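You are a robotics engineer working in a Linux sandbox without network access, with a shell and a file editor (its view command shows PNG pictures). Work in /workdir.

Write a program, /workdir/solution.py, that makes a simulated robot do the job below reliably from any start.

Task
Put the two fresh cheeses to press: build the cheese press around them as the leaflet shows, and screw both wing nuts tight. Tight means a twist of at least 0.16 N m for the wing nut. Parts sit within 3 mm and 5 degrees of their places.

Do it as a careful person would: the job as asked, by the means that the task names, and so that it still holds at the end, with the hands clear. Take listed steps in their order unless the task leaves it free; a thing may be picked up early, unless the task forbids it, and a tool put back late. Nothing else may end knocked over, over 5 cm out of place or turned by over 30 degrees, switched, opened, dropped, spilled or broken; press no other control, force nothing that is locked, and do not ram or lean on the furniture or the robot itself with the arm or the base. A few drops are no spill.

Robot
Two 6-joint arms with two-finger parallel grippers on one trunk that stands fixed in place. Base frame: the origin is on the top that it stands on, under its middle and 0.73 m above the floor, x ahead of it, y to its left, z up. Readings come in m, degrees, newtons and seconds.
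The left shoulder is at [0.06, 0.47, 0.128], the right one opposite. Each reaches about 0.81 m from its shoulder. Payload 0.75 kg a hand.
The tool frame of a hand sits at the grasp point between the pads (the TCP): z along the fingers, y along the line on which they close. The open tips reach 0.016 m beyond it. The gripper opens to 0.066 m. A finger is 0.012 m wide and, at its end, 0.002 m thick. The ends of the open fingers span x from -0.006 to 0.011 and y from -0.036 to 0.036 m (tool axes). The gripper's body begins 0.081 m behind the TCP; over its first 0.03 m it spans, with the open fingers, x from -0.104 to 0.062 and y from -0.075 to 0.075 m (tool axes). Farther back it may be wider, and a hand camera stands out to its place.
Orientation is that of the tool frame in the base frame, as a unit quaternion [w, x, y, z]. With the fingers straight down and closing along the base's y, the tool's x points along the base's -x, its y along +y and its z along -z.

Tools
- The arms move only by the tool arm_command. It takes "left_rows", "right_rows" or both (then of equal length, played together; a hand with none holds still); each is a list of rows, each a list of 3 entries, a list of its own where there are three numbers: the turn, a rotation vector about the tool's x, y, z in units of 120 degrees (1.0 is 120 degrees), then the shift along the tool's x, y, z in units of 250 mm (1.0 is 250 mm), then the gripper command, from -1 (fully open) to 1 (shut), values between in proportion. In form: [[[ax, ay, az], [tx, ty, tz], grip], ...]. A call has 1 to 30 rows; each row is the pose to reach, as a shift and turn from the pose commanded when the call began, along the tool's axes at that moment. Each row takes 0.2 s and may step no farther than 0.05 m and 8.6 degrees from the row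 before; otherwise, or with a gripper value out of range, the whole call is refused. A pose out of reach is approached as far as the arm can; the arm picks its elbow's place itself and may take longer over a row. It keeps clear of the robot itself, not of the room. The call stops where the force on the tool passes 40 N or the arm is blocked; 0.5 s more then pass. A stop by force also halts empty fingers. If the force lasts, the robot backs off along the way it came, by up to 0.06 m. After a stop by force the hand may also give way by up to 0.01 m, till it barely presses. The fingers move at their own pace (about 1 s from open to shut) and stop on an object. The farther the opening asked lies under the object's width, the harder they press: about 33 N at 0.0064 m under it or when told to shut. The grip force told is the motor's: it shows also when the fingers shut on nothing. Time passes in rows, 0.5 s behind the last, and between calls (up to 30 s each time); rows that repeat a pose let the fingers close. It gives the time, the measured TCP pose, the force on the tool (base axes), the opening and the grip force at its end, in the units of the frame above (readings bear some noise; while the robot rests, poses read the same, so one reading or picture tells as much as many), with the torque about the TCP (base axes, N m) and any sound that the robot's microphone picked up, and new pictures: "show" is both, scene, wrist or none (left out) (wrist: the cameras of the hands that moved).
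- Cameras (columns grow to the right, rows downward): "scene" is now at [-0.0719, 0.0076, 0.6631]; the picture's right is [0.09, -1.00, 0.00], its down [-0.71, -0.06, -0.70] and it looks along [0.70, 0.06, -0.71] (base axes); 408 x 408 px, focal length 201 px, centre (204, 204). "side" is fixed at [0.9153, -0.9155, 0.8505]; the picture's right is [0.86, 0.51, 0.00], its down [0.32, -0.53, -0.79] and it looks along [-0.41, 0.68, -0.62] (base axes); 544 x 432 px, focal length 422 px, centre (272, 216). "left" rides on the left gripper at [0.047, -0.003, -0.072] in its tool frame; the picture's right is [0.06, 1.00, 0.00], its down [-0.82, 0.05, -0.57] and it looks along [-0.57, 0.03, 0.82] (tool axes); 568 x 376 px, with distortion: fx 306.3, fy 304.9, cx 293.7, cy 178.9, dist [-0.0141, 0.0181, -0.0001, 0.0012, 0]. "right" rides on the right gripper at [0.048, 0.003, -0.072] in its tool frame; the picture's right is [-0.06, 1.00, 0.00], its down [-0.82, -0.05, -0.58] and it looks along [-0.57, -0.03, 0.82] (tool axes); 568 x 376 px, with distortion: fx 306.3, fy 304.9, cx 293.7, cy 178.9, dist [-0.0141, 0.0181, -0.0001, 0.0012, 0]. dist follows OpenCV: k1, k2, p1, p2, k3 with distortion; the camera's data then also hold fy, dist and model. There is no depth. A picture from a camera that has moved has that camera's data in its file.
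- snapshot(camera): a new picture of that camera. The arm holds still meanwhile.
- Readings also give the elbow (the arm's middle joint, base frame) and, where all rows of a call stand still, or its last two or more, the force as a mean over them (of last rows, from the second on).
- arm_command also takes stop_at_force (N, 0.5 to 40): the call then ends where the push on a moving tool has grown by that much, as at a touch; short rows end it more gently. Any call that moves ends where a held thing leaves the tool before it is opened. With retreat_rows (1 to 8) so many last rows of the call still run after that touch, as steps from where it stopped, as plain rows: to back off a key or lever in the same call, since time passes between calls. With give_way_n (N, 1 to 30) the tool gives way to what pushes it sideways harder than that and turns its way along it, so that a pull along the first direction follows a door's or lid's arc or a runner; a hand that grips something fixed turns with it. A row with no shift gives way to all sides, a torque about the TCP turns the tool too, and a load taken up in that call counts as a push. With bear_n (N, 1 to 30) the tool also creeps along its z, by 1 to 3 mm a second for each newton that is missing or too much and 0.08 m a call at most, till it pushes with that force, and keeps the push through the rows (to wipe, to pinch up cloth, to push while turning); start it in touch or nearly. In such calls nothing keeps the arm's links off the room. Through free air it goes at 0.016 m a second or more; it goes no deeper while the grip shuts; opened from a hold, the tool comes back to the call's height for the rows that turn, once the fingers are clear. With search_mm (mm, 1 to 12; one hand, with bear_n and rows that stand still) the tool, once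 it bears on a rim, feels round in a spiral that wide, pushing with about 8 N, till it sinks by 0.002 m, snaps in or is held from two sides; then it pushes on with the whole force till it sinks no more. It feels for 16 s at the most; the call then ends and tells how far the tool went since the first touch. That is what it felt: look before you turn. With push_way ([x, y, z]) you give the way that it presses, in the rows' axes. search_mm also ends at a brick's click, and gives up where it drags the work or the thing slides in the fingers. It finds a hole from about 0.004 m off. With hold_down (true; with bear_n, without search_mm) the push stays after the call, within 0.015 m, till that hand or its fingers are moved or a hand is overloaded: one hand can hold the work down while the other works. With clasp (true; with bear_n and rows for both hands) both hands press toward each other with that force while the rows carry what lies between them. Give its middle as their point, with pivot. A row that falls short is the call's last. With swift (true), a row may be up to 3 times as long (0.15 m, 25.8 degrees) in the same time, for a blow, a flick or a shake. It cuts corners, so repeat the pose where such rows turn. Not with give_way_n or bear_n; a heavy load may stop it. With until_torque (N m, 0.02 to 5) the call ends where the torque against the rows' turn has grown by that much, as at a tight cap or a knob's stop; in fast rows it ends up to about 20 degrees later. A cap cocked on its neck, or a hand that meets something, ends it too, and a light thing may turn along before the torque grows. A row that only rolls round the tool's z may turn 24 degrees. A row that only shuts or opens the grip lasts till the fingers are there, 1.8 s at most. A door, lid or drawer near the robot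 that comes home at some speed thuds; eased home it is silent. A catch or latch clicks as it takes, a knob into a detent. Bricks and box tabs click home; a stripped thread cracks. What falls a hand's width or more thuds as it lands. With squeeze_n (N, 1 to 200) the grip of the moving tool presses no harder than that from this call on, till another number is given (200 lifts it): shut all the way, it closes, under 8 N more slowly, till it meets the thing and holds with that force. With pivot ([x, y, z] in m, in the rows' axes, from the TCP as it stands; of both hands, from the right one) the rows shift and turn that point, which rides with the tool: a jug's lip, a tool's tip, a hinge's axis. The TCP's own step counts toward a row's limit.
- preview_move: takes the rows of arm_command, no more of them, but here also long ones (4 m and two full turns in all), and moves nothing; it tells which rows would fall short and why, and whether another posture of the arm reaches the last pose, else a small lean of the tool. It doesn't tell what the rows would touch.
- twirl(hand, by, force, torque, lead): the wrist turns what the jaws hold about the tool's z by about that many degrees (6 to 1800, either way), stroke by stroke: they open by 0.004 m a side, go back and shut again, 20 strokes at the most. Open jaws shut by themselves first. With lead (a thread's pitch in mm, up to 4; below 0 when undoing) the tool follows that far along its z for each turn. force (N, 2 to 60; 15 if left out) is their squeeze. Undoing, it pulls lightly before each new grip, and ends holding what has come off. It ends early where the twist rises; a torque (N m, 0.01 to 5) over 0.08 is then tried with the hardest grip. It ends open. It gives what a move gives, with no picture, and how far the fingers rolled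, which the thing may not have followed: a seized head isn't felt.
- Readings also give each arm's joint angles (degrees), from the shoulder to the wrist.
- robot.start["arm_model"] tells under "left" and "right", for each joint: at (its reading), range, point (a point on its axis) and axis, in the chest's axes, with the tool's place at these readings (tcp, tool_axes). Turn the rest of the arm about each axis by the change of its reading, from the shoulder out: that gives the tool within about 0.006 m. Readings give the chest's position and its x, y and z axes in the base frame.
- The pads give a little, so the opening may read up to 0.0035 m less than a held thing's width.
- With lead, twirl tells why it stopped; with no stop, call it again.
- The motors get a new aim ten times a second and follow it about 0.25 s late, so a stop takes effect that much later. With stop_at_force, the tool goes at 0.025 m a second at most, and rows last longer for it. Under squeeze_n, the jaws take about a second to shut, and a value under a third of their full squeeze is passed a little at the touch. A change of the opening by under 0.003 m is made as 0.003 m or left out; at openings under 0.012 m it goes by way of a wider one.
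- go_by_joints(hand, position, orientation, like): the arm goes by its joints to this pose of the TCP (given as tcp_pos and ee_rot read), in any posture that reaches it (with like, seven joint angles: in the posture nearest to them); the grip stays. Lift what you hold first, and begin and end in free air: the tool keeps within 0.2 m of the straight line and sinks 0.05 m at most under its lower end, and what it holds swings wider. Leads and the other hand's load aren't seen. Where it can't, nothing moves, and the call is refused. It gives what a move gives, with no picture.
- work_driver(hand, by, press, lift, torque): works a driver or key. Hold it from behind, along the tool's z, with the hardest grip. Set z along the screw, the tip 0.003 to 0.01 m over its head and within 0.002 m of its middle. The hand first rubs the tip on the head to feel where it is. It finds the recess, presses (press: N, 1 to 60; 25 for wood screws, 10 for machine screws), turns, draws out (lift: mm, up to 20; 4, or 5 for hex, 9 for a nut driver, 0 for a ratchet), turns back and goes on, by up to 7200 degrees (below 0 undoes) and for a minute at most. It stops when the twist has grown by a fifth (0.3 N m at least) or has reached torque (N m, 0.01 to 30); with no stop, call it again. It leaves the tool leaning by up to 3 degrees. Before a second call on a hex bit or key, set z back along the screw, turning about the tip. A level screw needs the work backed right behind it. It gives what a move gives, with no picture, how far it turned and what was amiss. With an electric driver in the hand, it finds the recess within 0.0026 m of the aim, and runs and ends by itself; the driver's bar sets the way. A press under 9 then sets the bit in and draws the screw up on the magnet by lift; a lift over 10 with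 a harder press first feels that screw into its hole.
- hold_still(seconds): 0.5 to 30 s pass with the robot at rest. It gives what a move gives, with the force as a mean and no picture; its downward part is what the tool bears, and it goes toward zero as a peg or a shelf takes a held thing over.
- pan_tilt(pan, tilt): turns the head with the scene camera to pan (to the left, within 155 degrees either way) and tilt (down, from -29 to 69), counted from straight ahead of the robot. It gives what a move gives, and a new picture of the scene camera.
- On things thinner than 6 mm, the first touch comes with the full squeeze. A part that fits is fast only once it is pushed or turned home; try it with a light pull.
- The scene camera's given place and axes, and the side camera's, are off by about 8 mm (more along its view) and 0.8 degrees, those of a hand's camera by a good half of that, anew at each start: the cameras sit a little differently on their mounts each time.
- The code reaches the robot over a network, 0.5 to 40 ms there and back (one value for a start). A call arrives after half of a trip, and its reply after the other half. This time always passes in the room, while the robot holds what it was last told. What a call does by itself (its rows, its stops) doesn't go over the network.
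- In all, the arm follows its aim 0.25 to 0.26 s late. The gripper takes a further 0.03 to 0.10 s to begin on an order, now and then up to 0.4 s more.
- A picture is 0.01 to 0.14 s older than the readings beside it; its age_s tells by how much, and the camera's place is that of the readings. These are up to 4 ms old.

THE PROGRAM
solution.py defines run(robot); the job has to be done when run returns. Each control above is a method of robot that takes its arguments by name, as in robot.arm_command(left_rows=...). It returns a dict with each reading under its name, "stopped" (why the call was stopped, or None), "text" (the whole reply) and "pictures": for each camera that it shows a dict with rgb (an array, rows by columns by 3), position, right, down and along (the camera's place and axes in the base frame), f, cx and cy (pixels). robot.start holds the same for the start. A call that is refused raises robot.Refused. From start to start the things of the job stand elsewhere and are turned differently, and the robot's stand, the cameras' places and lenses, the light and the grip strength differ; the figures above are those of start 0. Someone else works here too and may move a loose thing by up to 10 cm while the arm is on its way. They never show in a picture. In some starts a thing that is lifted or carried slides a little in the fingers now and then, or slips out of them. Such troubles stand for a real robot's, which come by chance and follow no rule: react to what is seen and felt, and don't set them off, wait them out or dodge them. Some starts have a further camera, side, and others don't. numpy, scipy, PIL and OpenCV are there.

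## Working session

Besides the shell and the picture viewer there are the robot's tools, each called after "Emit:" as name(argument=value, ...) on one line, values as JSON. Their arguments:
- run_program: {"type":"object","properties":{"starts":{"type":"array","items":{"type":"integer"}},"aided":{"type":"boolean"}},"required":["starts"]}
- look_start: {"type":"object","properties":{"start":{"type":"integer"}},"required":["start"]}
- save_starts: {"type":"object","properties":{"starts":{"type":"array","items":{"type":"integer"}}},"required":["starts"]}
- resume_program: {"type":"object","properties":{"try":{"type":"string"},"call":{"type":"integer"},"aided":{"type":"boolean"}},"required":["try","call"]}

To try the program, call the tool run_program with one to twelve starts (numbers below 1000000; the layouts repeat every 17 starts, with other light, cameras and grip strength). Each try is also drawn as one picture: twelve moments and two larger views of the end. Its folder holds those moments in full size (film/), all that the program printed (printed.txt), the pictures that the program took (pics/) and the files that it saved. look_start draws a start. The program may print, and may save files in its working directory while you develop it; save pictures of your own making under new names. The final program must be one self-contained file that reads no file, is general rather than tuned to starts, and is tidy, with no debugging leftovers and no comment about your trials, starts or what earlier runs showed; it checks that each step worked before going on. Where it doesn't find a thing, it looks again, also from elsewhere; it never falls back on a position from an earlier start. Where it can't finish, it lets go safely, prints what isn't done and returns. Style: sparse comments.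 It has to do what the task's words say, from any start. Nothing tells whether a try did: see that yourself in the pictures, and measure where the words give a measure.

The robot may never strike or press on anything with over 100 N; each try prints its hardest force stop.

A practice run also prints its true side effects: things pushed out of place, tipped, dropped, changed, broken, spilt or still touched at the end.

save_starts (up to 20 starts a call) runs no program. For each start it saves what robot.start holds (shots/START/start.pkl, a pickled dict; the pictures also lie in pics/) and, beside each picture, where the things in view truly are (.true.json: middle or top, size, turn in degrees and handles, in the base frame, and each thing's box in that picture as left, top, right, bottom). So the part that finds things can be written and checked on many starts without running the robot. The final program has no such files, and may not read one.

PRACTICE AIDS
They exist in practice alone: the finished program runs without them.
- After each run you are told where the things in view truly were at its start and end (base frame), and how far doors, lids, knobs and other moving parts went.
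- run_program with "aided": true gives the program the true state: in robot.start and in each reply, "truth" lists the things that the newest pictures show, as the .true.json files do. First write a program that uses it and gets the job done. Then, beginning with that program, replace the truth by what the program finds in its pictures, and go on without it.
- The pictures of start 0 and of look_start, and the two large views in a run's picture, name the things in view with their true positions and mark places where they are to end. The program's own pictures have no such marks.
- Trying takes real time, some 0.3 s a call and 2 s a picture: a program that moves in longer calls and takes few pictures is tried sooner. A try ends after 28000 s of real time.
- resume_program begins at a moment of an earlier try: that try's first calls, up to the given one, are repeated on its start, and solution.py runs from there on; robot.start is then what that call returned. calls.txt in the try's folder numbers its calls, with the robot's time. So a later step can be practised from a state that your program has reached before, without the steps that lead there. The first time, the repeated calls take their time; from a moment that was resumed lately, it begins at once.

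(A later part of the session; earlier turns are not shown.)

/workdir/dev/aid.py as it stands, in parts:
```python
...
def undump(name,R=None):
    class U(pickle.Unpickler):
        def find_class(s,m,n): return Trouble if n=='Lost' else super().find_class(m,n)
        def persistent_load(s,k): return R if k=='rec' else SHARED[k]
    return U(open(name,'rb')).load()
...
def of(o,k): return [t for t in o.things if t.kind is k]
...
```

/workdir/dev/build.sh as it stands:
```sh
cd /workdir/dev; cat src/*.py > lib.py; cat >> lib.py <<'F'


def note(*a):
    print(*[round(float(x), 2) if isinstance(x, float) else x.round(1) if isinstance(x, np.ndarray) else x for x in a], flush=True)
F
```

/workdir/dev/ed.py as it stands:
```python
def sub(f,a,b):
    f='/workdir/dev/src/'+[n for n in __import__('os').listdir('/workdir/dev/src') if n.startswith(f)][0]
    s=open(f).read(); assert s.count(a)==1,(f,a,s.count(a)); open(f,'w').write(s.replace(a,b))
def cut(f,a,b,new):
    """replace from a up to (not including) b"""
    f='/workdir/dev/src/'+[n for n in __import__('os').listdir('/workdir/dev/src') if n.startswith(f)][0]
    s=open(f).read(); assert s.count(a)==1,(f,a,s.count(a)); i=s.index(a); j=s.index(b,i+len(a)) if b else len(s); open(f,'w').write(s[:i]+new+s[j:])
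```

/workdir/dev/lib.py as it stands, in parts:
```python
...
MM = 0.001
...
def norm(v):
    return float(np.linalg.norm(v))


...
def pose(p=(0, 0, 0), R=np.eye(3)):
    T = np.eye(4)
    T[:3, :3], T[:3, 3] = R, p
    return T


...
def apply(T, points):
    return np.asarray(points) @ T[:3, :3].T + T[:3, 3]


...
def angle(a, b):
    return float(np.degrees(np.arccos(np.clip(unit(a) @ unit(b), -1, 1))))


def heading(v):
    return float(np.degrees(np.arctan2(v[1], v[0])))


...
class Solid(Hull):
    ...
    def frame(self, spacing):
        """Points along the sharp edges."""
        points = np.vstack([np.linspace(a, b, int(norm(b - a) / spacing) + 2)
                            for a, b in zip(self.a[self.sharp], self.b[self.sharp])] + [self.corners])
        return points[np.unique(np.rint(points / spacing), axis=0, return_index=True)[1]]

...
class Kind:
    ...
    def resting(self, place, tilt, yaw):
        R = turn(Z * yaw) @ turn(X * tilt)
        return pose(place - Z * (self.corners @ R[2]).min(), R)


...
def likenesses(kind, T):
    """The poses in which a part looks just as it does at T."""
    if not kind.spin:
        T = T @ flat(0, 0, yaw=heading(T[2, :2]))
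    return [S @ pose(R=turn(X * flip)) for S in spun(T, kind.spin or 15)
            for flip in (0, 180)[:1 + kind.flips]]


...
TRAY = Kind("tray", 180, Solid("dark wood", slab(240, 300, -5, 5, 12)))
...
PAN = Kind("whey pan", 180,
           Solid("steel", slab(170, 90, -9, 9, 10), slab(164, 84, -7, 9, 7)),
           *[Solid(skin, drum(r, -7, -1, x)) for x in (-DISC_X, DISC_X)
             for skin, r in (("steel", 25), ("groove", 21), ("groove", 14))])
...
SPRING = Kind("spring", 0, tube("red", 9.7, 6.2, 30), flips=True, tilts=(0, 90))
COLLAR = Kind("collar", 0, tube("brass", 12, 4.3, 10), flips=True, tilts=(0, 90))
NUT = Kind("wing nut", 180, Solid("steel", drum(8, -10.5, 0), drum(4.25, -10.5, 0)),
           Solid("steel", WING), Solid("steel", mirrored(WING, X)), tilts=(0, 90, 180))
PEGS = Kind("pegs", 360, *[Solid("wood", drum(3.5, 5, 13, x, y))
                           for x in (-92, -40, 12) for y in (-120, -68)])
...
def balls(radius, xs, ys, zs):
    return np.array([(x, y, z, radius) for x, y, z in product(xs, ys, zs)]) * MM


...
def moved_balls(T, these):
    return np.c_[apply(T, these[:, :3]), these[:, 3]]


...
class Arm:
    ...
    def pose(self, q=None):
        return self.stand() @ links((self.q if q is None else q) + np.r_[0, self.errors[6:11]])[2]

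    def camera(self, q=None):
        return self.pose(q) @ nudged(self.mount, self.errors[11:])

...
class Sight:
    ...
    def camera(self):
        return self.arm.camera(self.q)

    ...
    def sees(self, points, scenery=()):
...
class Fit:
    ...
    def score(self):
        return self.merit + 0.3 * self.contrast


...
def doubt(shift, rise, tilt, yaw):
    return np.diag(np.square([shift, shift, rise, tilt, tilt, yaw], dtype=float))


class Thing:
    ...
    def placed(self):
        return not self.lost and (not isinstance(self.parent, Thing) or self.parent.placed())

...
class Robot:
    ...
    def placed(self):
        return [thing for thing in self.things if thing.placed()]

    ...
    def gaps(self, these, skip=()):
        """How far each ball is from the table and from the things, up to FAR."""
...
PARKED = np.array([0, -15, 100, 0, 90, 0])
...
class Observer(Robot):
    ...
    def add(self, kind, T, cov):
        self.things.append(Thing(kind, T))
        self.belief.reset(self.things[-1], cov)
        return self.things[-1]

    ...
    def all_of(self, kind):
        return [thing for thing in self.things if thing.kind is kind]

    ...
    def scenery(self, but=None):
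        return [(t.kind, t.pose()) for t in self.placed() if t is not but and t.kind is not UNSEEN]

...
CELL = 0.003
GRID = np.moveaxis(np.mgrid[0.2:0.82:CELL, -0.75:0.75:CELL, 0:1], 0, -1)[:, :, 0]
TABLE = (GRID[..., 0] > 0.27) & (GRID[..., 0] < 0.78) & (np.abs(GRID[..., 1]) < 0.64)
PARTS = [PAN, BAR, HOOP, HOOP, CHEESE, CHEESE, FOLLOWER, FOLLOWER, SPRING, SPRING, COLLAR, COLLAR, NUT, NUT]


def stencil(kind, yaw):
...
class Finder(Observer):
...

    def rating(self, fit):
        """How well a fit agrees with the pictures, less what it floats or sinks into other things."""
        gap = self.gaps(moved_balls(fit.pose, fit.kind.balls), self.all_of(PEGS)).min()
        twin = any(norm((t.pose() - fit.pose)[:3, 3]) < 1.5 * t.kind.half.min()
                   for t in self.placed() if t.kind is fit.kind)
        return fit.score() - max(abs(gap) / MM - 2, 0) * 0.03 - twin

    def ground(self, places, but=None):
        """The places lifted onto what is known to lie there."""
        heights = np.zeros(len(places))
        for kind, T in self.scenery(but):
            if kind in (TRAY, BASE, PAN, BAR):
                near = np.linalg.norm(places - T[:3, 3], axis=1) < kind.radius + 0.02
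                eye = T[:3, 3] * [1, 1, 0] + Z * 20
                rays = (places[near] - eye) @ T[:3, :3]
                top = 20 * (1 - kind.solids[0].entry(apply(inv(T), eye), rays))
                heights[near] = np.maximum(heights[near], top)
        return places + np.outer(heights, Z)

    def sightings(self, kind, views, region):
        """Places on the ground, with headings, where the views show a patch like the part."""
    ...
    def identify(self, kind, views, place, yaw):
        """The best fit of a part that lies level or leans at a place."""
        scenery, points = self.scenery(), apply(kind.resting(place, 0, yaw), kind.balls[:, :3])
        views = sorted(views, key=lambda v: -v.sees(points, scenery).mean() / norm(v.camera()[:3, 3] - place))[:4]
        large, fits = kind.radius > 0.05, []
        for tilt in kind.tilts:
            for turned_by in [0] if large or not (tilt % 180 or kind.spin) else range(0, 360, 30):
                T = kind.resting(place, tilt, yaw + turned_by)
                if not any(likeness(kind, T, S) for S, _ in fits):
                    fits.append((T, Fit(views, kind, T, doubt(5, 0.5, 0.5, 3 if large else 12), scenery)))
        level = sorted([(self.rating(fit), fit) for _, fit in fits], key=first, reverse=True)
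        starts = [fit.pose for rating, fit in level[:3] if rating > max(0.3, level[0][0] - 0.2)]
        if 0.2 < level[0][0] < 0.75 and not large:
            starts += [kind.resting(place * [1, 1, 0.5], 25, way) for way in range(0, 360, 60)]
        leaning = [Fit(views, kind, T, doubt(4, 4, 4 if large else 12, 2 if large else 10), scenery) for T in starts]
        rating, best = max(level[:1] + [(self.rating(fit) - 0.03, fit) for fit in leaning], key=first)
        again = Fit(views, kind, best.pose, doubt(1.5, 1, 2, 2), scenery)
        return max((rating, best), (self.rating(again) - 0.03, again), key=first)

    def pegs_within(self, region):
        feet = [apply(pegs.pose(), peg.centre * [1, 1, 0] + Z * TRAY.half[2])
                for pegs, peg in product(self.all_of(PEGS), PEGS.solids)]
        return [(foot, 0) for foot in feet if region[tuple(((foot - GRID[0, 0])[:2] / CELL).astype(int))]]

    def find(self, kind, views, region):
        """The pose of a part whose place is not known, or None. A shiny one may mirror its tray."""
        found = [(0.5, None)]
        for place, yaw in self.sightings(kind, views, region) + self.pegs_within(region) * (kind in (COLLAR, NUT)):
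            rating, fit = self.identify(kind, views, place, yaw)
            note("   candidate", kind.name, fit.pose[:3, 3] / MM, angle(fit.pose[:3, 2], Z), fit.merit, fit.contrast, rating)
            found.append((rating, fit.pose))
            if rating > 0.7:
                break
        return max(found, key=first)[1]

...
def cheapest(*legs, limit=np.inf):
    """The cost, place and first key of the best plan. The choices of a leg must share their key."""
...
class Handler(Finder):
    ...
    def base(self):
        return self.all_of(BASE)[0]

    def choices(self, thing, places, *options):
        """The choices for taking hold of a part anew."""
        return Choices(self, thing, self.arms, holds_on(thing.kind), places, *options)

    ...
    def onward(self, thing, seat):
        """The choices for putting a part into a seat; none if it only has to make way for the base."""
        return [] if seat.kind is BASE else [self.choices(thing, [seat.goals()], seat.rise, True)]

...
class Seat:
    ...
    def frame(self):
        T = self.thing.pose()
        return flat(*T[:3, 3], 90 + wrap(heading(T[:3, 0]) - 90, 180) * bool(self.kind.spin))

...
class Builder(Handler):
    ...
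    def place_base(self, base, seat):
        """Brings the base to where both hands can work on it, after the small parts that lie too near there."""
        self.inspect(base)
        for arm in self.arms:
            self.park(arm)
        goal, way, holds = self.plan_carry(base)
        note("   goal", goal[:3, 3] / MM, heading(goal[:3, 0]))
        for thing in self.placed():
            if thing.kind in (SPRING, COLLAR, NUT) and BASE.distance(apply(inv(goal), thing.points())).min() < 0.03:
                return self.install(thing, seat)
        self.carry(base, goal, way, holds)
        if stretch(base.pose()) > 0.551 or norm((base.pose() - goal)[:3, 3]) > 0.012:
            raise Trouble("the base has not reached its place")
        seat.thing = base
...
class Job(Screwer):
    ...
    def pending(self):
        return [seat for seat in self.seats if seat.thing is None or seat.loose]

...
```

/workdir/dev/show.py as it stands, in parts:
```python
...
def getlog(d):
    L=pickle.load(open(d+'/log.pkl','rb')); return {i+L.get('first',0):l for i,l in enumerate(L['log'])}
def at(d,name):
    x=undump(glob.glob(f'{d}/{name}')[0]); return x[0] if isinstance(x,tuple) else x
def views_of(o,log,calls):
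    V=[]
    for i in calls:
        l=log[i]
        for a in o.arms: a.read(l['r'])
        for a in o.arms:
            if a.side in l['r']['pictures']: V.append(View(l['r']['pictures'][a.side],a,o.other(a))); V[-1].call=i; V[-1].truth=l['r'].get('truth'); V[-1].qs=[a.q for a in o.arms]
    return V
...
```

View /workdir/dev/m.png

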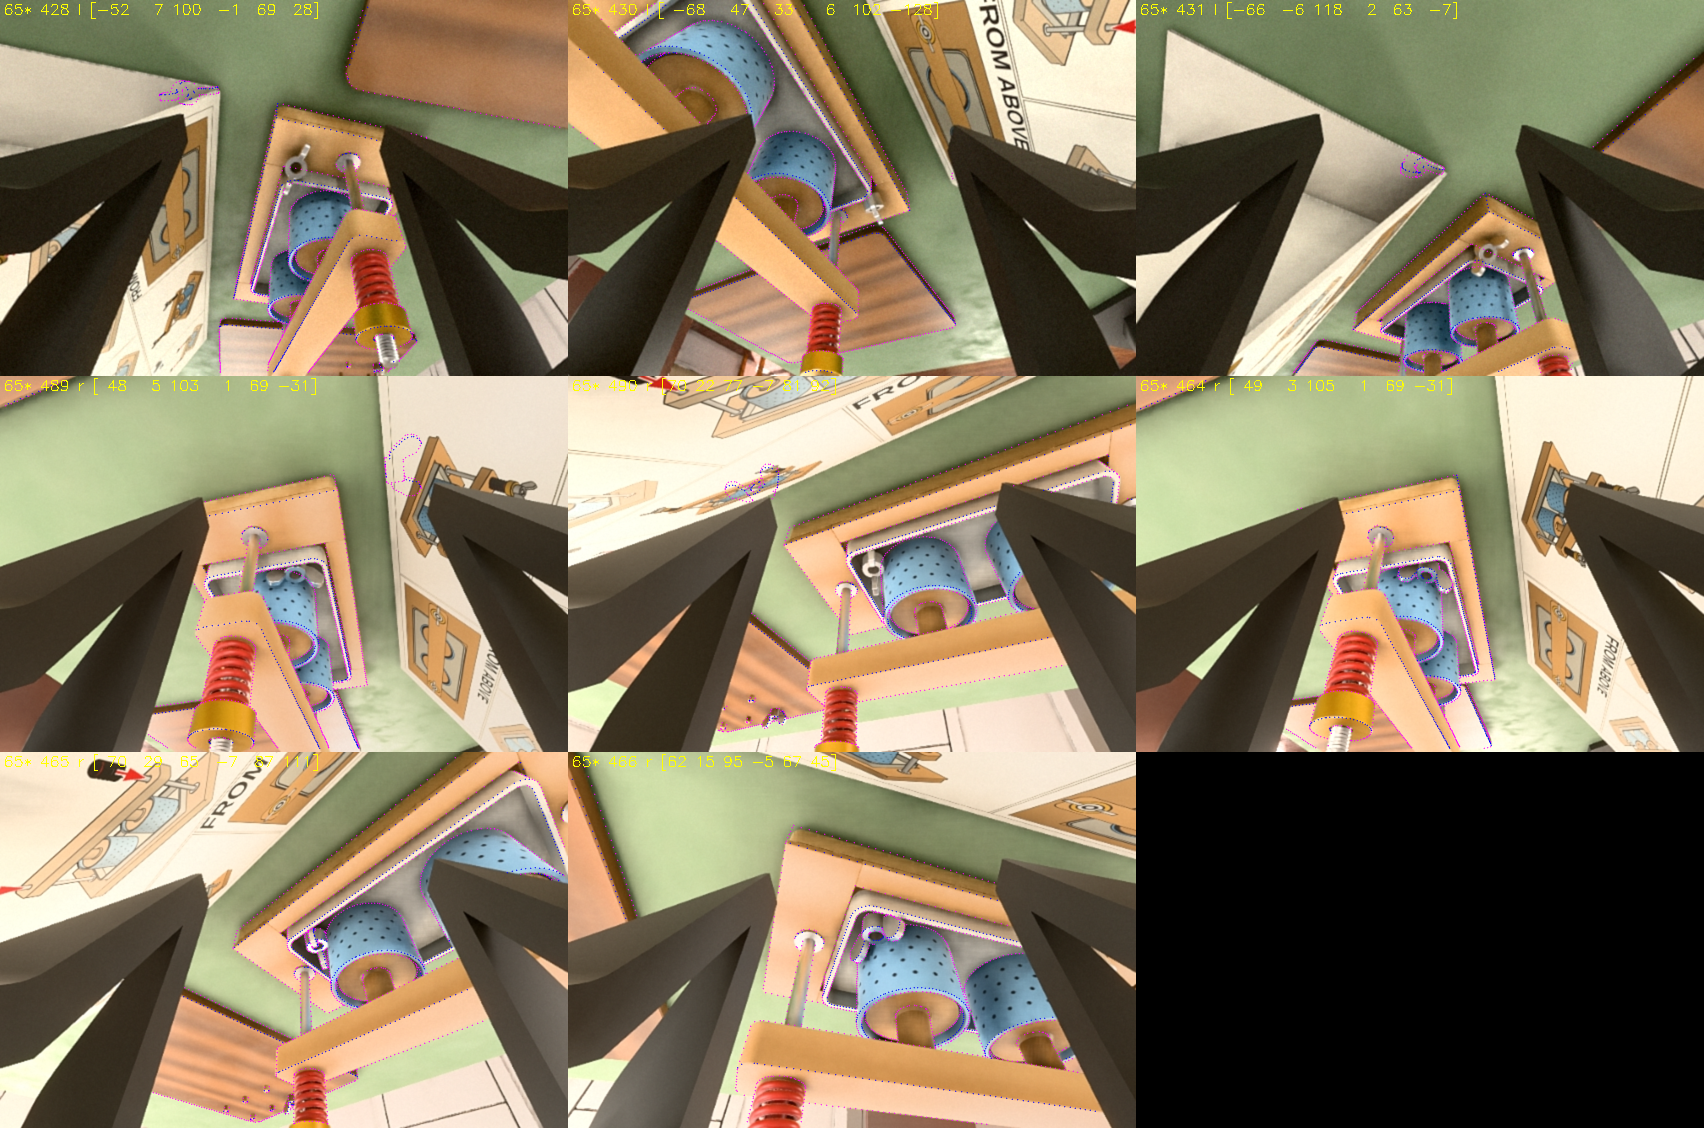

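```bash
cd /workdir/dev; export OMP_NUM_THREADS=1 OPENBLAS_NUM_THREADS=1; cat > t100.py <<'F'
from show import *
for d in sorted(glob.glob('/workdir/runs/062*')+glob.glob('/workdir/runs/059*')):
    try: o=at(d,'state_1_*'); log=getlog(d)
    except Exception as e: continue
    tr=[t for l in log.values() for t in l['r'].get('truth') or [] if t['name']=='leaflet']
    T=of(o,LEAFLET)[0].pose()
    print(d[-3:],T[:3,3]/MM,'%.1f'%heading(T[:3,0]),tr and (np.array(tr[0]['centre'])/MM,tr[0]['yaw']-90,tr[0]['size']))
F
python t100.py
```

```text
155 [ 169.56 -101.18    0.17] 1.5 (array([ 169., -100.,  133.]), 2.0, [0.42, 0.193, 0.265])
156 [201.18  47.37  -0.3 ] 2.3 (array([201.,  48., 133.]), 3.0, [0.42, 0.193, 0.265])
157 [180.33   1.22  -0.78] 7.6 (array([183.,   2., 133.]), 7.0, [0.42, 0.193, 0.265])
159 [203.18 -22.72   0.86] 0.8 (array([203., -22., 133.]), 1.0, [0.42, 0.193, 0.265])
160 [211.94 105.45  -0.32] -9.2 (array([208., 105., 133.]), -9.0, [0.42, 0.193, 0.265])
161 [208.61 -82.07  -1.02] -3.3 (array([207., -81., 133.]), -3.0, [0.42, 0.193, 0.265])
162 [243.37 -78.2   -0.29] 3.6 (array([243., -79., 133.]), 3.0, [0.42, 0.193, 0.265])
163 [ 197.3  -139.11   -0.21] 4.4 (array([ 193., -141.,  133.]), 4.0, [0.42, 0.193, 0.265])
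164 [181.69 -71.41  -0.58] -0.2 (array([179., -71., 133.]), 0.0, [0.42, 0.193, 0.265])
167 [190.69  99.75   0.06] -2.4 (array([192., 106., 133.]), -3.0, [0.42, 0.193, 0.265])
169 [203.45 -59.04   0.4 ] -11.2 (array([198., -60., 133.]), -11.0, [0.42, 0.193, 0.265])
165 [159.17 -44.26  -0.45] 0.2 (array([160., -51., 133.]), -1.0, [0.42, 0.193, 0.265])
166 [216.03  43.63  -0.39] 3.2 (array([212.,  44., 133.]), 3.0, [0.42, 0.193, 0.265])
168 [196.16 -51.43  -0.46] -1.1 (array([199., -52., 133.]), -1.0, [0.42, 0.193, 0.265])
170 [180.45  88.71   0.35] 0.5 (array([180.,  88., 133.]), 1.0, [0.42, 0.193, 0.265])
171 [184.58 151.67  -0.07] -5.2 (array([189., 146., 133.]), -5.0, [0.42, 0.193, 0.265])
172 [ 168.85 -101.56    0.26] 1.7 (array([ 169., -100.,  133.]), 2.0, [0.42, 0.193, 0.265])
173 [201.25  47.32  -1.22] 2.8 (array([201.,  48., 133.]), 3.0, [0.42, 0.193, 0.265])
174 [180.63   3.75  -0.82] 7.6 (array([183.,   2., 133.]), 7.0, [0.42, 0.193, 0.265])
175 [187.17  31.47  -3.63] -7.8 (array([188.,  27., 133.]), -8.0, [0.42, 0.193, 0.265])
```

```bash
cd /workdir/dev; export OMP_NUM_THREADS=1 OPENBLAS_NUM_THREADS=1; sed -n 28,57p ../runs/065*/notes.txt | cut -c1-200; python show.py "065*:trouble_480:467-480" "065*:found_598:555-570"
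```

```text
   candidate wing nut [258.2  21.3  12.8] 17.24 0.48 0.52 0.53
   candidate wing nut [249.4 102.9   7.8] 36.85 0.47 0.68 0.54
   verify 0.5 0.5 [255.6 -10.3  10.3]
   candidate wing nut [322.3  81.8  33.8] 40.24 0.65 0.36 0.72
   verify 0.78 0.7 [321.9  81.4  36. ]
   inspect 0.68 1
   direct 3.47 left
   approach 0.73 [ 0.   0.  -0.1  0.1  0.1  0.1]
   approach 0.68 [-0.1  0.1  0.1  0.5  0.   0.2]
   width 39.9
   hold 0.66 1
   picked [ 0.   0.2 -0.8 -1.8 -0.6 -0.8]
   hold 0.67 1
DROPPED (-72, 32) 0.125 call 458
 call 458
   RECOVER a wing nut is not where it should be
   candidate wing nut [251.3 -48.1   6.4] 88.98 0.68 0.64 0.7
   candidate wing nut [ 253.1 -108.2    4.3] 78.58 0.51 0.63 0.5
   candidate wing nut [334.9 -83.4  33.6] 11.33 0.7 0.24 0.74
   verify 0.81 0.76 [334.4 -83.4  34. ]
RESULT lost False [-67.  25.  34.] cpu 10 truth [(array([99., 42., 76.]), 73.0), (array([-72.,  35., 139.]), 29.0), (array([-66.,  26.,  34.]), -25.0)]
   inspect 0.69 1
   direct inf False
   rough 0 right 6.97 12.97
   approach 0.72 [-0.1 -0.   0.   0.1 -0.1 -0. ]
   approach 0.71 [-0.1 -0.   0.1  0.1 -0.1  0. ]
   width 3.2
TROUBLE a wing nut is not where it should be
ev/lib.py", line 1694, in pick call 480
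   RECOVER a wing nut is not where it should be
```

View /workdir/dev/m.png

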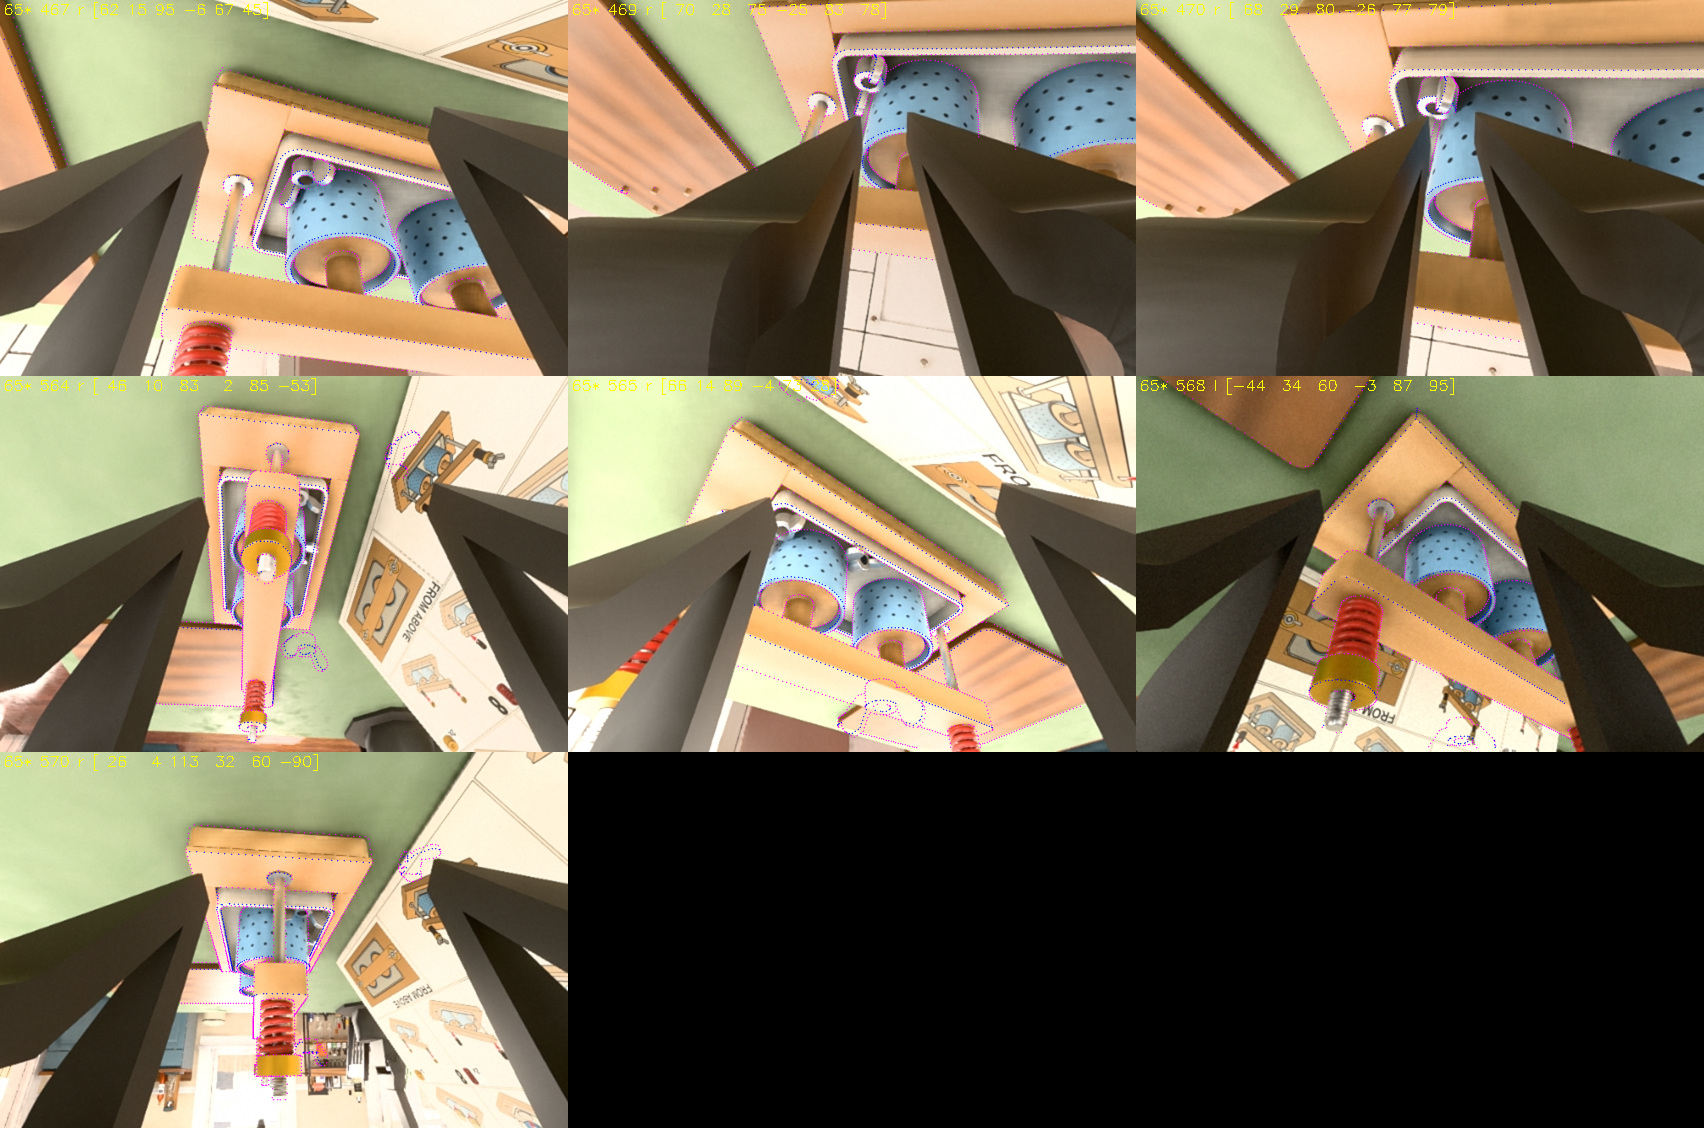

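```bash
cd /workdir/dev; export OMP_NUM_THREADS=1 OPENBLAS_NUM_THREADS=1; cat > t101.py <<'F'
from show import *
d=glob.glob('/workdir/runs/065*')[0]; o=at(d,'found_598*'); log=getlog(d)
o.things=[t for t in o.things if t.kind is not NUT]
V=views_of(o,log,range(555,599)); print([v.call for v in V])
for n in (2,6,10):
  views0=V[:n]
  print('views',n)
  for x,y in [(sx*70,sy*30) for sx in(-1,1) for sy in (-1,1)]+[(0,31),(0,-31)]:
    place=apply(o.seats[0].frame(),np.array([x,y,20])*MM); c=time.process_time()
    sc=o.scenery(); pts=apply(NUT.resting(place,0,0),NUT.balls[:,:3])
    views=sorted(views0,key=lambda v:-v.sees(pts,sc).mean()/norm(v.camera()[:3,3]-place))[:4]
    fits=[Fit(views,NUT,pose(place+Z*.013,R),doubt(6,4,12,12),sc) for R in Rotation.random(150,random_state=0).as_matrix()]
    rows=[]
    for f in fits:
        gap=o.gaps(moved_balls(f.pose,NUT.balls)).min()/MM
        rows.append((f.score()*min(1,f.share/.5)-max(abs(gap)-2,0)*.05,f.merit,f.contrast,f.share,gap,*apply(inv(o.seats[0].frame()),f.pose[:3,3])/MM,angle(f.pose[:3,2],Z),heading(f.pose[:3,0])))
    rows.sort(reverse=True)
    print((x,y),'cpu %.0f'%(time.process_time()-c),[round(v.sees(pts,sc).mean(),2) for v in views])
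    for r in rows[:2]: print('    ',np.array(r))
F
python t101.py
```

```text
[564, 565, 568, 570, 571, 573, 574, 577, 578, 580, 581, 583, 584, 585, 586, 587, 588, 589, 591, 592, 593, 594, 595, 596, 597]
views 2
(-70, -30) cpu 7 [np.float64(0.6), np.float64(0.0)]
     [  0.72   0.69   0.13   0.49  -1.05 -78.44 -25.61  29.28  63.26  -7.13]
     [  0.66   0.61   0.17   0.57  -1.62 -77.98 -27.11  28.5   63.01  -4.46]
(-70, 30) cpu 9 [np.float64(0.68), np.float64(0.65)]
     [  0.73   0.74   0.4    0.43   0.5  -70.08  21.52  31.32   1.54 -16.33]
     [  0.72   0.73   0.39   0.43   0.51 -70.03  21.53  31.31   1.58 -15.86]
(70, -30) cpu 3 [np.float64(0.4), np.float64(0.0)]
     [  0.47   0.71   0.17   0.31  -1.37  71.76 -33.52  34.33  34.88 119.95]
     [  0.46   0.46   0.43   0.39  -1.48  66.49 -35.91  31.44 168.59 -65.36]
(70, 30) cpu 8 [np.float64(0.7), np.float64(0.35)]
     [   0.56    0.48    0.27    0.52   -1.12   68.42   24.66   34.12   45.49 -176.47]
     [   0.54    0.44    0.33    0.67   -0.44   85.96   24.27   40.89  128.05 -136.9 ]
(0, 31) cpu 8 [np.float64(0.82), np.float64(0.35)]
     [   0.62    0.57    0.18    0.57    0.11  -11.31   33.27   30.07   74.34 -103.07]
     [ 0.48  0.41  0.24  0.56 -1.86 -6.07 38.17 28.71 53.04 99.42]
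(0, -31) cpu 4 [np.float64(0.38), np.float64(0.0)]
     [  0.46   0.52   0.32   0.38  -2.3   -2.99 -33.7   31.21 157.02 139.37]
     [  0.42   0.5    0.3    0.38  -2.5   -5.01 -33.34  30.58 154.99 141.68]
views 6
(-70, -30) cpu 15 [np.float64(0.6), np.float64(0.5), np.float64(0.45), np.float64(0.0)]
     [  0.45   0.39   0.2    0.58  -1.36 -78.39 -29.86  29.21  63.55   0.12]
     [  0.44   0.38   0.2    0.57  -1.29 -78.85 -32.79  30.49  61.27  -2.73]
(-70, 30) cpu 16 [np.float64(0.68), np.float64(0.75), np.float64(0.68), np.float64(0.65)]
     [  0.72   0.61   0.36   0.54   0.76 -70.25  21.66  32.03   1.24 -15.85]
     [  0.72   0.61   0.35   0.53   0.8  -70.19  21.74  32.04   2.23 -15.69]
(70, -30) cpu 15 [np.float64(0.8), np.float64(0.38), np.float64(0.4), np.float64(0.35)]
     [  0.45   0.43   0.08   0.65  -1.44  84.07 -20.16  34.35  28.45  -8.66]
     [  0.4    0.49   0.26   0.49  -5.3   80.94 -14.67  26.89  56.76 151.71]
(70, 30) cpu 16 [np.float64(0.85), np.float64(0.62), np.float64(0.7), np.float64(0.35)]
     [  0.36   0.35   0.04   0.64  -1.12  70.23  39.16  28.69  63.86 -95.53]
     [   0.34    0.34    0.22    0.52   -3.26   68.68   35.69   32.16  137.24 -116.59]
(0, 31) cpu 17 [np.float64(0.9), np.float64(0.82), np.float64(0.35), np.float64(0.3)]
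     [   0.53    0.51    0.09    0.68    0.86  -11.91   33.58   31.15   76.49 -104.5 ]
     [  0.52   0.49   0.1    0.71   0.44 -11.96  33.35  31.34  76.97  77.58]
(0, -31) cpu 17 [np.float64(0.7), np.float64(0.62), np.float64(0.4), np.float64(0.38)]
     [  0.35   0.31   0.14   0.53  -0.72  -4.2  -19.32  30.26  42.57 153.79]
     [  0.35   0.33   0.05   0.54  -0.75  -0.93 -11.86  37.14  88.55 158.76]
views 10
(-70, -30) cpu 18 [np.float64(0.65), np.float64(0.6), np.float64(0.5), np.float64(0.45)]
     [  0.41   0.33   0.24   0.52  -1.46 -78.2  -26.05  31.24  50.11  -5.91]
     [  0.38   0.31   0.25   0.56  -1.53 -74.71 -34.05  29.85  33.73  53.53]
(-70, 30) cpu 19 [np.float64(0.85), np.float64(0.88), np.float64(0.68), np.float64(0.75)]
     [  0.73   0.67   0.2    0.63   0.97 -70.37  22.02  32.54   0.9  -16.65]
     [  0.73   0.67   0.2    0.63   0.97 -70.36  22.01  32.54   0.74 -16.61]
(70, -30) cpu 18 [np.float64(0.8), np.float64(0.55), np.float64(0.45), np.float64(0.38)]
     [  0.39   0.3    0.28   0.77  -1.38  56.22 -43.69  32.84   7.73 -89.42]
     [  0.37   0.34   0.11   0.66  -1.33  83.76 -15.92  33.62  39.64 165.92]
(70, 30) cpu 17 [np.float64(0.85), np.float64(0.62), np.float64(0.72), np.float64(0.7)]
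     [   0.39    0.38    0.02    0.55   -1.64   69.08   34.39   31.36  139.37 -132.7 ]
     [  0.32   0.25   0.23   0.55  -0.95  65.89  39.57  32.24 169.29 -93.79]
(0, 31) cpu 18 [np.float64(0.9), np.float64(0.9), np.float64(0.82), np.float64(0.75)]
     [ 0.43  0.38  0.17  0.67 -1.11 -4.82 42.28 31.21 28.89 97.27]
     [   0.42    0.39    0.12    0.67   -1.27  -11.89   39.43   29.67   62.75 -106.68]
(0, -31) cpu 17 [np.float64(0.98), np.float64(0.7), np.float64(0.62), np.float64(0.4)]
     [  0.33   0.28   0.17   0.76  -1.09   5.68 -34.53  37.14  95.55 -87.01]
     [  0.33   0.28   0.17   0.76  -1.09   5.62 -34.54  37.28  95.22 -87.12]
```

```bash
cd /workdir/dev; export OMP_NUM_THREADS=1 OPENBLAS_NUM_THREADS=1; cat > t102.py <<'F'
from show import *
import lib,re
lib.note=lambda *a:None
for d in sorted(glob.glob('/workdir/runs/062*')+glob.glob('/workdir/runs/059*')):
  for i in (9,11,13):
    fs=sorted(glob.glob(f'{d}/state_{i}_*'),key=lambda f:int(f[:-4].split('_')[-1]))
    if not fs: continue
    o=undump(fs[0]); seat=o.pending()[0]
    if seat.thing: continue
    o.whim=np.zeros((3,3))
    for a in o.arms: a.q=PARKED.astype(float)
    thing=min([t for t in o.all_of(seat.kind) if t.parent is None],key=lambda t:norm((t.pose()-seat.pose())[:3,3]))
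    thing.lay=thing.pose()
    here=o.choices(thing,[likenesses(thing.kind,thing.lay)]); there=o.onward(thing,seat)
    direct=cheapest([here,*there])[0]
    if direct<7: print(d[-3:],seat.kind.name,'direct %.1f'%direct); continue
    R=o.rests(thing,seat); out=[]
    for P in (R,[p for p in R if p[0][2,3]<.06]):
        rests=o.choices(thing,P); c,pl,k=cheapest((here,rests),(rests,*there))
        out.append('%.1f %s'%(c,k is not None and (rests.pose(pl,k)[:3,3]/MM).round()))
    print(d[-3:],seat.kind.name,'direct %.1f'%direct,out,'base',(o.base.pose()[:2,3]/MM).round(),flush=True)
F
time python t102.py
```

```text
155 spring direct 1.8
155 collar direct 2.1
155 wing nut direct 2.2
156 spring direct 2.9
156 collar direct 3.2
156 wing nut direct 2.6
157 spring direct 1.7
157 collar direct 2.2
157 wing nut direct 2.3
158 spring direct 1.8
159 spring direct 3.4
159 collar direct 3.2
159 wing nut direct 3.0
160 spring direct 3.6
160 collar direct 9.4 ['3.3 [400.  32. 115.]', 'inf False'] base [400.  31.]
160 wing nut direct 5.9
161 spring direct 5.7
161 collar direct 10.7 ['3.4 [410.  20. 115.]', '12.7 [576.  -0.   5.]'] base [411.  20.]
161 wing nut direct 2.7
162 spring direct 3.6
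162 collar direct 10.3 ['3.6 [420.  10. 115.]', '25.9 [ 624. -480.    5.]'] base [420.   9.]
162 wing nut direct 7.4 ['6.4 [ 336. -480.    8.]', '6.4 [ 336. -480.    8.]'] base [420.   9.]
163 spring direct 2.1
163 collar direct 2.1
163 wing nut direct 1.9
164 spring direct 1.8
164 collar direct 2.1
164 wing nut direct 1.6
167 spring direct 4.7
167 collar direct 2.6
167 wing nut direct 7.2 ['8.7 [ 288. -240.    8.]', '8.7 [ 288. -240.    8.]'] base [392.  56.]
169 spring direct 3.8
169 collar direct 10.9 ['3.5 [411.  29. 115.]', '8.5 [576.  48.   5.]'] base [411.  29.]
169 wing nut direct 8.7 ['8.1 [ 288. -336.    8.]', '8.1 [ 288. -336.    8.]'] base [410.  29.]
165 spring direct 1.7
165 collar direct 2.2
165 wing nut direct 5.3
166 spring direct 1.9
166 collar direct 2.6
166 wing nut direct 17.5 ['10.2 [ 528. -432.   20.]', '10.2 [ 528. -432.   20.]'] base [401. -30.]
168 spring direct 1.7
168 collar direct 2.1
168 wing nut direct 2.4
170 spring direct 6.3
170 collar direct 13.3 ['3.3 [381.  76. 115.]', '6.7 [528.  48.   5.]'] base [381.  77.]
170 wing nut direct 3.2
171 spring direct 3.1
171 collar direct 3.9
171 wing nut direct 2.6
172 spring direct 2.0
172 collar direct 2.3
172 wing nut direct 2.3
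173 spring direct 2.8
173 collar direct 3.1
173 wing nut direct 2.5
174 spring direct 1.9
174 collar direct 2.3
174 wing nut direct 3.5
175 spring direct 1.8
175 collar direct 2.3
175 wing nut direct 3.0
real	1m32.998s
user	1m32.730s
sys	0m0.084s
```

```bash
cd /workdir/dev; cat t90.py; cat plan.sh; cat ed.py; ls ../runs/*/log.pkl | wc -l; df -h /workdir | tail -1
```

```text
from show import *
import sys
d=glob.glob('/workdir/runs/'+sys.argv[1])[0]; log=getlog(d); last=None
for i,l in sorted(log.items()):
    for t in l['r'].get('truth') or []:
        if sys.argv[2] in t['name']:
            p=np.array(t.get('centre'))*1000
            if last is not None and norm(p-last)>float(sys.argv[3]): print(i,p.round(1),(p-last).round(1))
            last=p; break
(python t47.py 102 103 104 105 106 107 108 109 110 > a.txt &  python t47.py 111 112 113 114 115 116 117 118 > b.txt; wait); cat a.txt b.txt
def sub(f,a,b):
    f='/workdir/dev/src/'+[n for n in __import__('os').listdir('/workdir/dev/src') if n.startswith(f)][0]
    s=open(f).read(); assert s.count(a)==1,(f,a,s.count(a)); open(f,'w').write(s.replace(a,b))
def cut(f,a,b,new):
    """replace from a up to (not including) b"""
    f='/workdir/dev/src/'+[n for n in __import__('os').listdir('/workdir/dev/src') if n.startswith(f)][0]
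    s=open(f).read(); assert s.count(a)==1,(f,a,s.count(a)); i=s.index(a); j=s.index(b,i+len(a)) if b else len(s); open(f,'w').write(s[:i]+new+s[j:])
132
/dev/vda        252G   18G   64G  22% /
```

```bash
cd /workdir/dev; export OMP_NUM_THREADS=1 OPENBLAS_NUM_THREADS=1; cp -r src src_old8; cp lib.py lib_old8.py; python - <<'F'
from ed import *
cut('h_seek','    def rating(self, fit):','    def ground(','''    def rating(self, fit):
        """How well a fit agrees with the pictures, less what it floats, sinks into other things or is hidden."""
        gap = self.gaps(moved_balls(fit.pose, fit.kind.balls), self.all_of(PEGS)).min() / MM
        twin = any(norm((t.pose() - fit.pose)[:3, 3]) < 1.5 * t.kind.half.min()
                   for t in self.placed() if t.kind is fit.kind)
        return fit.score() * min(fit.share / 0.45, 1) - 0.03 * max(gap - 2, -2 * (gap + 2), 0) - twin

''')
cut('h_seek','        if 0.2 < level[0][0] < 0.75 and not large:','        leaning = [','''        if 0.2 < level[0][0] < 0.75 and not large:
            starts += [kind.resting(place * [1, 1, 0.5], 25, way) for way in range(0, 360, 60)]
        if level[0][0] < 0.75 and kind in SMALL and any(norm((place - nook)[:2]) < 0.025 for nook in self.nooks()):
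            draws = np.random.default_rng(0)
            starts += [pose(place * [1, 1, 0] + draws.normal([0, 0, 33], [5, 5, 2]) * MM, R)
                       for R in Rotation.random(300 if kind is NUT else 60, draws).as_matrix()]
''')
cut('h_seek','    def pegs_within(','            rating, fit = self.identify','''    def nooks(self):
        """The places between the rim of the pan and its hoops, in which a small part may lie anyhow."""
        return [apply(pan.pose(), MM * np.array([x, y, -7])) for pan in self.all_of(PAN) if pan.parent
                for x, y in product((-70, 0, 70), (-29, 29))]

    def haunts(self, kind, region):
        """Places where a shiny part doesn't stand out by its colour."""
        pegs = [apply(pegs.pose(), peg.centre * [1, 1, 0] + Z * TRAY.half[2])
                for pegs, peg in product(self.all_of(PEGS), PEGS.solids)]
        return [(place, 0) for place in (pegs + self.nooks()) * (kind in (COLLAR, NUT))
                if region[tuple(((place - GRID[0, 0])[:2] / CELL).astype(int))]]

    def find(self, kind, views, region):
        """The pose of a part whose place is not known, or None."""
        found = [(0.5, None)]
        for place, yaw in self.sightings(kind, views, region) + self.haunts(kind, region):
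''')
sub('h_seek','COLLAR, COLLAR, NUT, NUT]\n','COLLAR, COLLAR, NUT, NUT]\nSMALL = (SPRING, COLLAR, NUT)\n')
sub('j_','thing.kind in (SPRING, COLLAR, NUT) and','thing.kind in SMALL and')
sub('h_seek','fit.merit, fit.contrast, rating)','fit.merit, fit.contrast, fit.share, rating)')
F
bash build.sh; cat > t103.py <<'F'
"""search offline on logged views"""
from show import *
run,state,a,b=sys.argv[1:5]
d=glob.glob('/workdir/runs/'+run)[0]; o=at(d,state+'*'); log=getlog(d)
near=[t for t in of(o,NUT) if t.lost or t.pose()[0,3]<.27 or t.pose()[2,3]>.1]
o.things=[t for t in o.things if t not in near]
V=views_of(o,log,range(int(a),int(b)+1)); print([v.call for v in V])
region=np.linalg.norm(GRID[...,:2]-o.base.pose()[:2,3],axis=2)<.2
c=time.process_time()
for k in range(int(sys.argv[5])):
    T=o.find(NUT,V,region); print('->',T is not None and (T[:3,3]/MM,angle(T[:3,2],Z),heading(T[:3,0])),'cpu %.0f'%(time.process_time()-c))
    if T is None: break
    o.add(NUT,T,doubt(1,1,1,1))
F
(python t103.py "065*" found_431 423 430 1; python t103.py "065*" trouble_492 481 490 1;  python t103.py "065*" found_598 555 565 2) > a.txt & (python t103.py "065*" found_598 555 574 2;  python t103.py "065*" found_598 555 581 2 )> b.txt; wait; cat a.txt b.txt
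```

```text
Still running in the background as job /tmp/bash_jobs.1000/001b142b4993 (pid 30872).
```

```bash
cd /workdir/dev; cat a.txt b.txt | cut -c1-120
```

```text
[428, 430]
   candidate wing nut [ 287.1 -110.1    8. ] 90.0 0.24 0.16 0.7 0.29
   candidate wing nut [263.  -52.5  10.6] 0.03 0.43 0.41 0.54 0.44
   candidate wing nut [ 263.5 -177.2   10.7] 0.08 0.37 0.19 0.4 0.08
   candidate wing nut [ 303.8 -180.7   14.1] 49.27 0.23 0.23 0.72 0.27
   candidate wing nut [293.  -94.2  10.6] 179.98 0.07 0.17 0.51 0.12
   candidate wing nut [344.5  62.6  31.1] 48.76 0.43 0.32 0.55 0.5
   candidate wing nut [390.6  64.8  33.7] 47.57 0.59 0.35 0.52 0.67
   candidate wing nut [319.4 -16.1  28.3] 21.21 0.49 0.24 0.62 0.51
   candidate wing nut [379.2 -10.   32.9] 107.0 0.34 0.34 0.15 0.08
   candidate wing nut [325.9 -90.9  27.4] 10.62 0.44 0.17 0.39 0.37
   candidate wing nut [386.1 -87.5  27.6] 89.82 0.54 0.2 0.41 0.55
-> (array([390.61,  64.84,  33.67]), 47.56940549393773, -100.21350926059542) cpu 90
[489, 490]
   candidate wing nut [318.8 113.3  30. ] 89.93 0.33 0.19 0.65 0.38
   candidate wing nut [349.8 167.2  16.6] 89.97 0.34 0.34 0.45 0.44
   candidate wing nut [333.7 138.1  10.3] 0.07 0.39 -0.04 0.46 0.38
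   candidate wing nut [292.6 121.5   7.8] 89.95 0.26 0.26 0.61 0.34
   candidate wing nut [325.7 173.9  12.3] 13.32 0.29 0.13 0.72 0.3
   candidate wing nut [326.4  56.8  34.8] 116.81 0.44 0.28 0.5 0.49
   candidate wing nut [389.5  54.   29.9] 0.0 0.0 0.0 0.0 0.0
   candidate wing nut [353.3 -15.8  49. ] 140.2 0.55 0.35 0.47 0.49
   candidate wing nut [394.3 -14.9  28.4] 140.68 0.68 -0.12 0.47 0.61
   candidate wing nut [338.6 -86.1  32.2] 0.29 0.72 0.18 0.66 0.78
-> (array([338.6 , -86.05,  32.16]), 0.29250825346130677, -16.273509174434192) cpu 58
[564, 565]
   candidate wing nut [394.3 -77.7  36.2] 147.4 0.36 0.28 0.55 0.42
   candidate wing nut [360.5  46.4 119.6] 179.91 0.17 0.07 0.72 0.19
   candidate wing nut [358.2  73.5  53.7] 11.18 0.47 0.07 0.54 0.38
   candidate wing nut [384.9 -33.9 116.2] 84.45 0.23 0.13 0.72 0.24
   candidate wing nut [ 446.  -189.9   10.5] 180.0 0.0 0.09 0.45 0.03
   candidate wing nut [338.2  53.5  33.3] 45.01 0.6 0.21 0.45 0.61
   candidate wing nut [393.5  60.8  44.2] 144.15 0.63 0.12 0.46 0.63
   candidate wing nut [329.3 -26.6  27.4] 79.46 0.52 0.27 0.59 0.58
   candidate wing nut [404.7 -25.9  29.9] 25.71 0.63 0.43 0.57 0.63
   candidate wing nut [338.4 -85.9  31.3] 1.18 0.73 0.4 0.44 0.8
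-> (array([338.45, -85.9 ,  31.29]), 1.175209060485433, -16.19387834937648) cpu 65
   candidate wing nut [394.3 -77.7  36.2] 147.4 0.36 0.28 0.55 0.42
   candidate wing nut [360.5  46.4 119.6] 179.91 0.17 0.07 0.72 0.19
   candidate wing nut [358.2  73.5  53.7] 11.18 0.47 0.07 0.54 0.38
   candidate wing nut [384.9 -33.9 116.2] 84.45 0.23 0.13 0.72 0.24
   candidate wing nut [ 446.  -189.9   10.5] 180.0 0.0 0.09 0.45 0.03
   candidate wing nut [338.2  53.5  33.3] 45.01 0.6 0.21 0.45 0.61
   candidate wing nut [393.5  60.8  44.2] 144.15 0.63 0.12 0.46 0.63
   candidate wing nut [329.3 -26.6  27.4] 79.46 0.52 0.27 0.59 0.58
   candidate wing nut [404.7 -25.9  29.9] 25.71 0.63 0.43 0.57 0.63
   candidate wing nut [326.9 -91.4  29.7] 48.15 0.47 0.37 0.48 0.55
   candidate wing nut [392.7 -99.1  36.3] 95.49 0.55 0.35 0.71 0.63
-> (array([393.54,  60.81,  44.17]), 144.15475720338833, -93.85879266237593) cpu 164
[564, 565, 568, 570, 571, 573, 574]
   candidate wing nut [344.3 -23.7 119.8] 179.51 0.13 0.05 0.74 0.14
   candidate wing nut [ 352.4 -105.9  117.1] 90.25 0.24 0.08 0.65 0.26
   candidate wing nut [399.7  98.5  29.7] 89.78 0.14 -0.0 0.75 0.14
   candidate wing nut [361.3  83.8 120. ] 0.11 0.35 -0.03 0.45 0.34
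   candidate wing nut [361.6 -78.3 117.9] 89.97 0.14 0.07 0.7 0.16
   candidate wing nut [324.4  60.1  33. ] 57.85 0.3 0.25 0.67 0.35
   candidate wing nut [381.6  60.9  27.9] 108.19 0.35 0.17 0.52 0.37
   candidate wing nut [327.  -27.7  31.2] 77.2 0.51 0.08 0.68 0.51
   candidate wing nut [404.4  -5.5  30.6] 179.42 0.27 0.2 0.77 0.33
   candidate wing nut [338.2 -85.9  31.7] 0.16 0.61 0.35 0.54 0.72
-> (array([338.22, -85.9 ,  31.73]), 0.1592133765666578, -15.86445584733933) cpu 192
   candidate wing nut [344.3 -23.7 119.8] 179.51 0.13 0.05 0.74 0.14
   candidate wing nut [ 352.4 -105.9  117.1] 90.25 0.24 0.08 0.65 0.26
   candidate wing nut [399.7  98.5  29.7] 89.78 0.14 -0.0 0.75 0.14
   candidate wing nut [361.3  83.8 120. ] 0.11 0.35 -0.03 0.45 0.34
   candidate wing nut [361.6 -78.3 117.9] 89.97 0.14 0.07 0.7 0.16
   candidate wing nut [324.4  60.1  33. ] 57.85 0.3 0.25 0.67 0.35
   candidate wing nut [381.6  60.9  27.9] 108.19 0.35 0.17 0.52 0.37
   candidate wing nut [327.  -27.7  31.2] 77.2 0.51 0.08 0.68 0.51
   candidate wing nut [404.4  -5.5  30.6] 179.42 0.27 0.2 0.77 0.33
   candidate wing nut [326.3 -85.8  29.4] 137.01 0.38 0.07 0.49 0.37
   candidate wing nut [393.2 -89.9  25.2] 89.88 0.34 0.32 0.42 0.4
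-> (array([327.02, -27.67,  31.24]), 77.20408252301684, -102.7349300237218) cpu 429
[564, 565, 568, 570, 571, 573, 574, 577, 578, 580, 581]
   candidate wing nut [351.5 -30.7 120.8] 179.84 0.1 0.03 0.75 0.11
   candidate wing nut [350.9 -91.   60.2] 26.89 0.28 0.21 0.52 0.31
   candidate wing nut [406.4  77.7  29.4] 90.0 0.15 0.04 0.68 0.16
   candidate wing nut [ 313.4 -102.9   29.7] 90.02 0.18 0.08 0.7 0.2
   candidate wing nut [356.5 -86.3 116.9] 90.37 0.14 0.09 0.63 0.16
   candidate wing nut [325.9  57.   29.9] 145.86 0.34 0.19 0.56 0.36
   candidate wing nut [385.   61.5  23.6] 117.81 0.31 0.29 0.51 0.36
   candidate wing nut [326.9 -27.9  31.1] 75.8 0.54 -0.03 0.71 0.5
   candidate wing nut [404.4  -5.5  30.6] 179.42 0.27 0.2 0.77 0.33
   candidate wing nut [338.1 -86.   32. ] 0.03 0.68 0.17 0.61 0.73
-> (array([338.12, -86.02,  32.04]), 0.03065717534757668, -16.28062521744387) cpu 213
   candidate wing nut [351.5 -30.7 120.8] 179.84 0.1 0.03 0.75 0.11
   candidate wing nut [350.9 -91.   60.2] 26.89 0.28 0.21 0.52 0.31
   candidate wing nut [406.4  77.7  29.4] 90.0 0.15 0.04 0.68 0.16
   candidate wing nut [ 313.4 -102.9   29.7] 90.02 0.18 0.08 0.7 0.2
   candidate wing nut [356.5 -86.3 116.9] 90.37 0.14 0.09 0.63 0.16
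   candidate wing nut [325.9  57.   29.9] 145.86 0.34 0.19 0.56 0.36
   candidate wing nut [385.   61.5  23.6] 117.81 0.31 0.29 0.51 0.36
   candidate wing nut [326.9 -27.9  31.1] 75.8 0.54 -0.03 0.71 0.5
   candidate wing nut [404.4  -5.5  30.6] 179.42 0.27 0.2 0.77 0.33
   candidate wing nut [329.8 -95.4  29.2] 72.32 0.43 0.25 0.65 0.47
   candidate wing nut [393.2 -89.9  25.2] 89.88 0.34 0.32 0.42 0.4
-> False cpu 448
```

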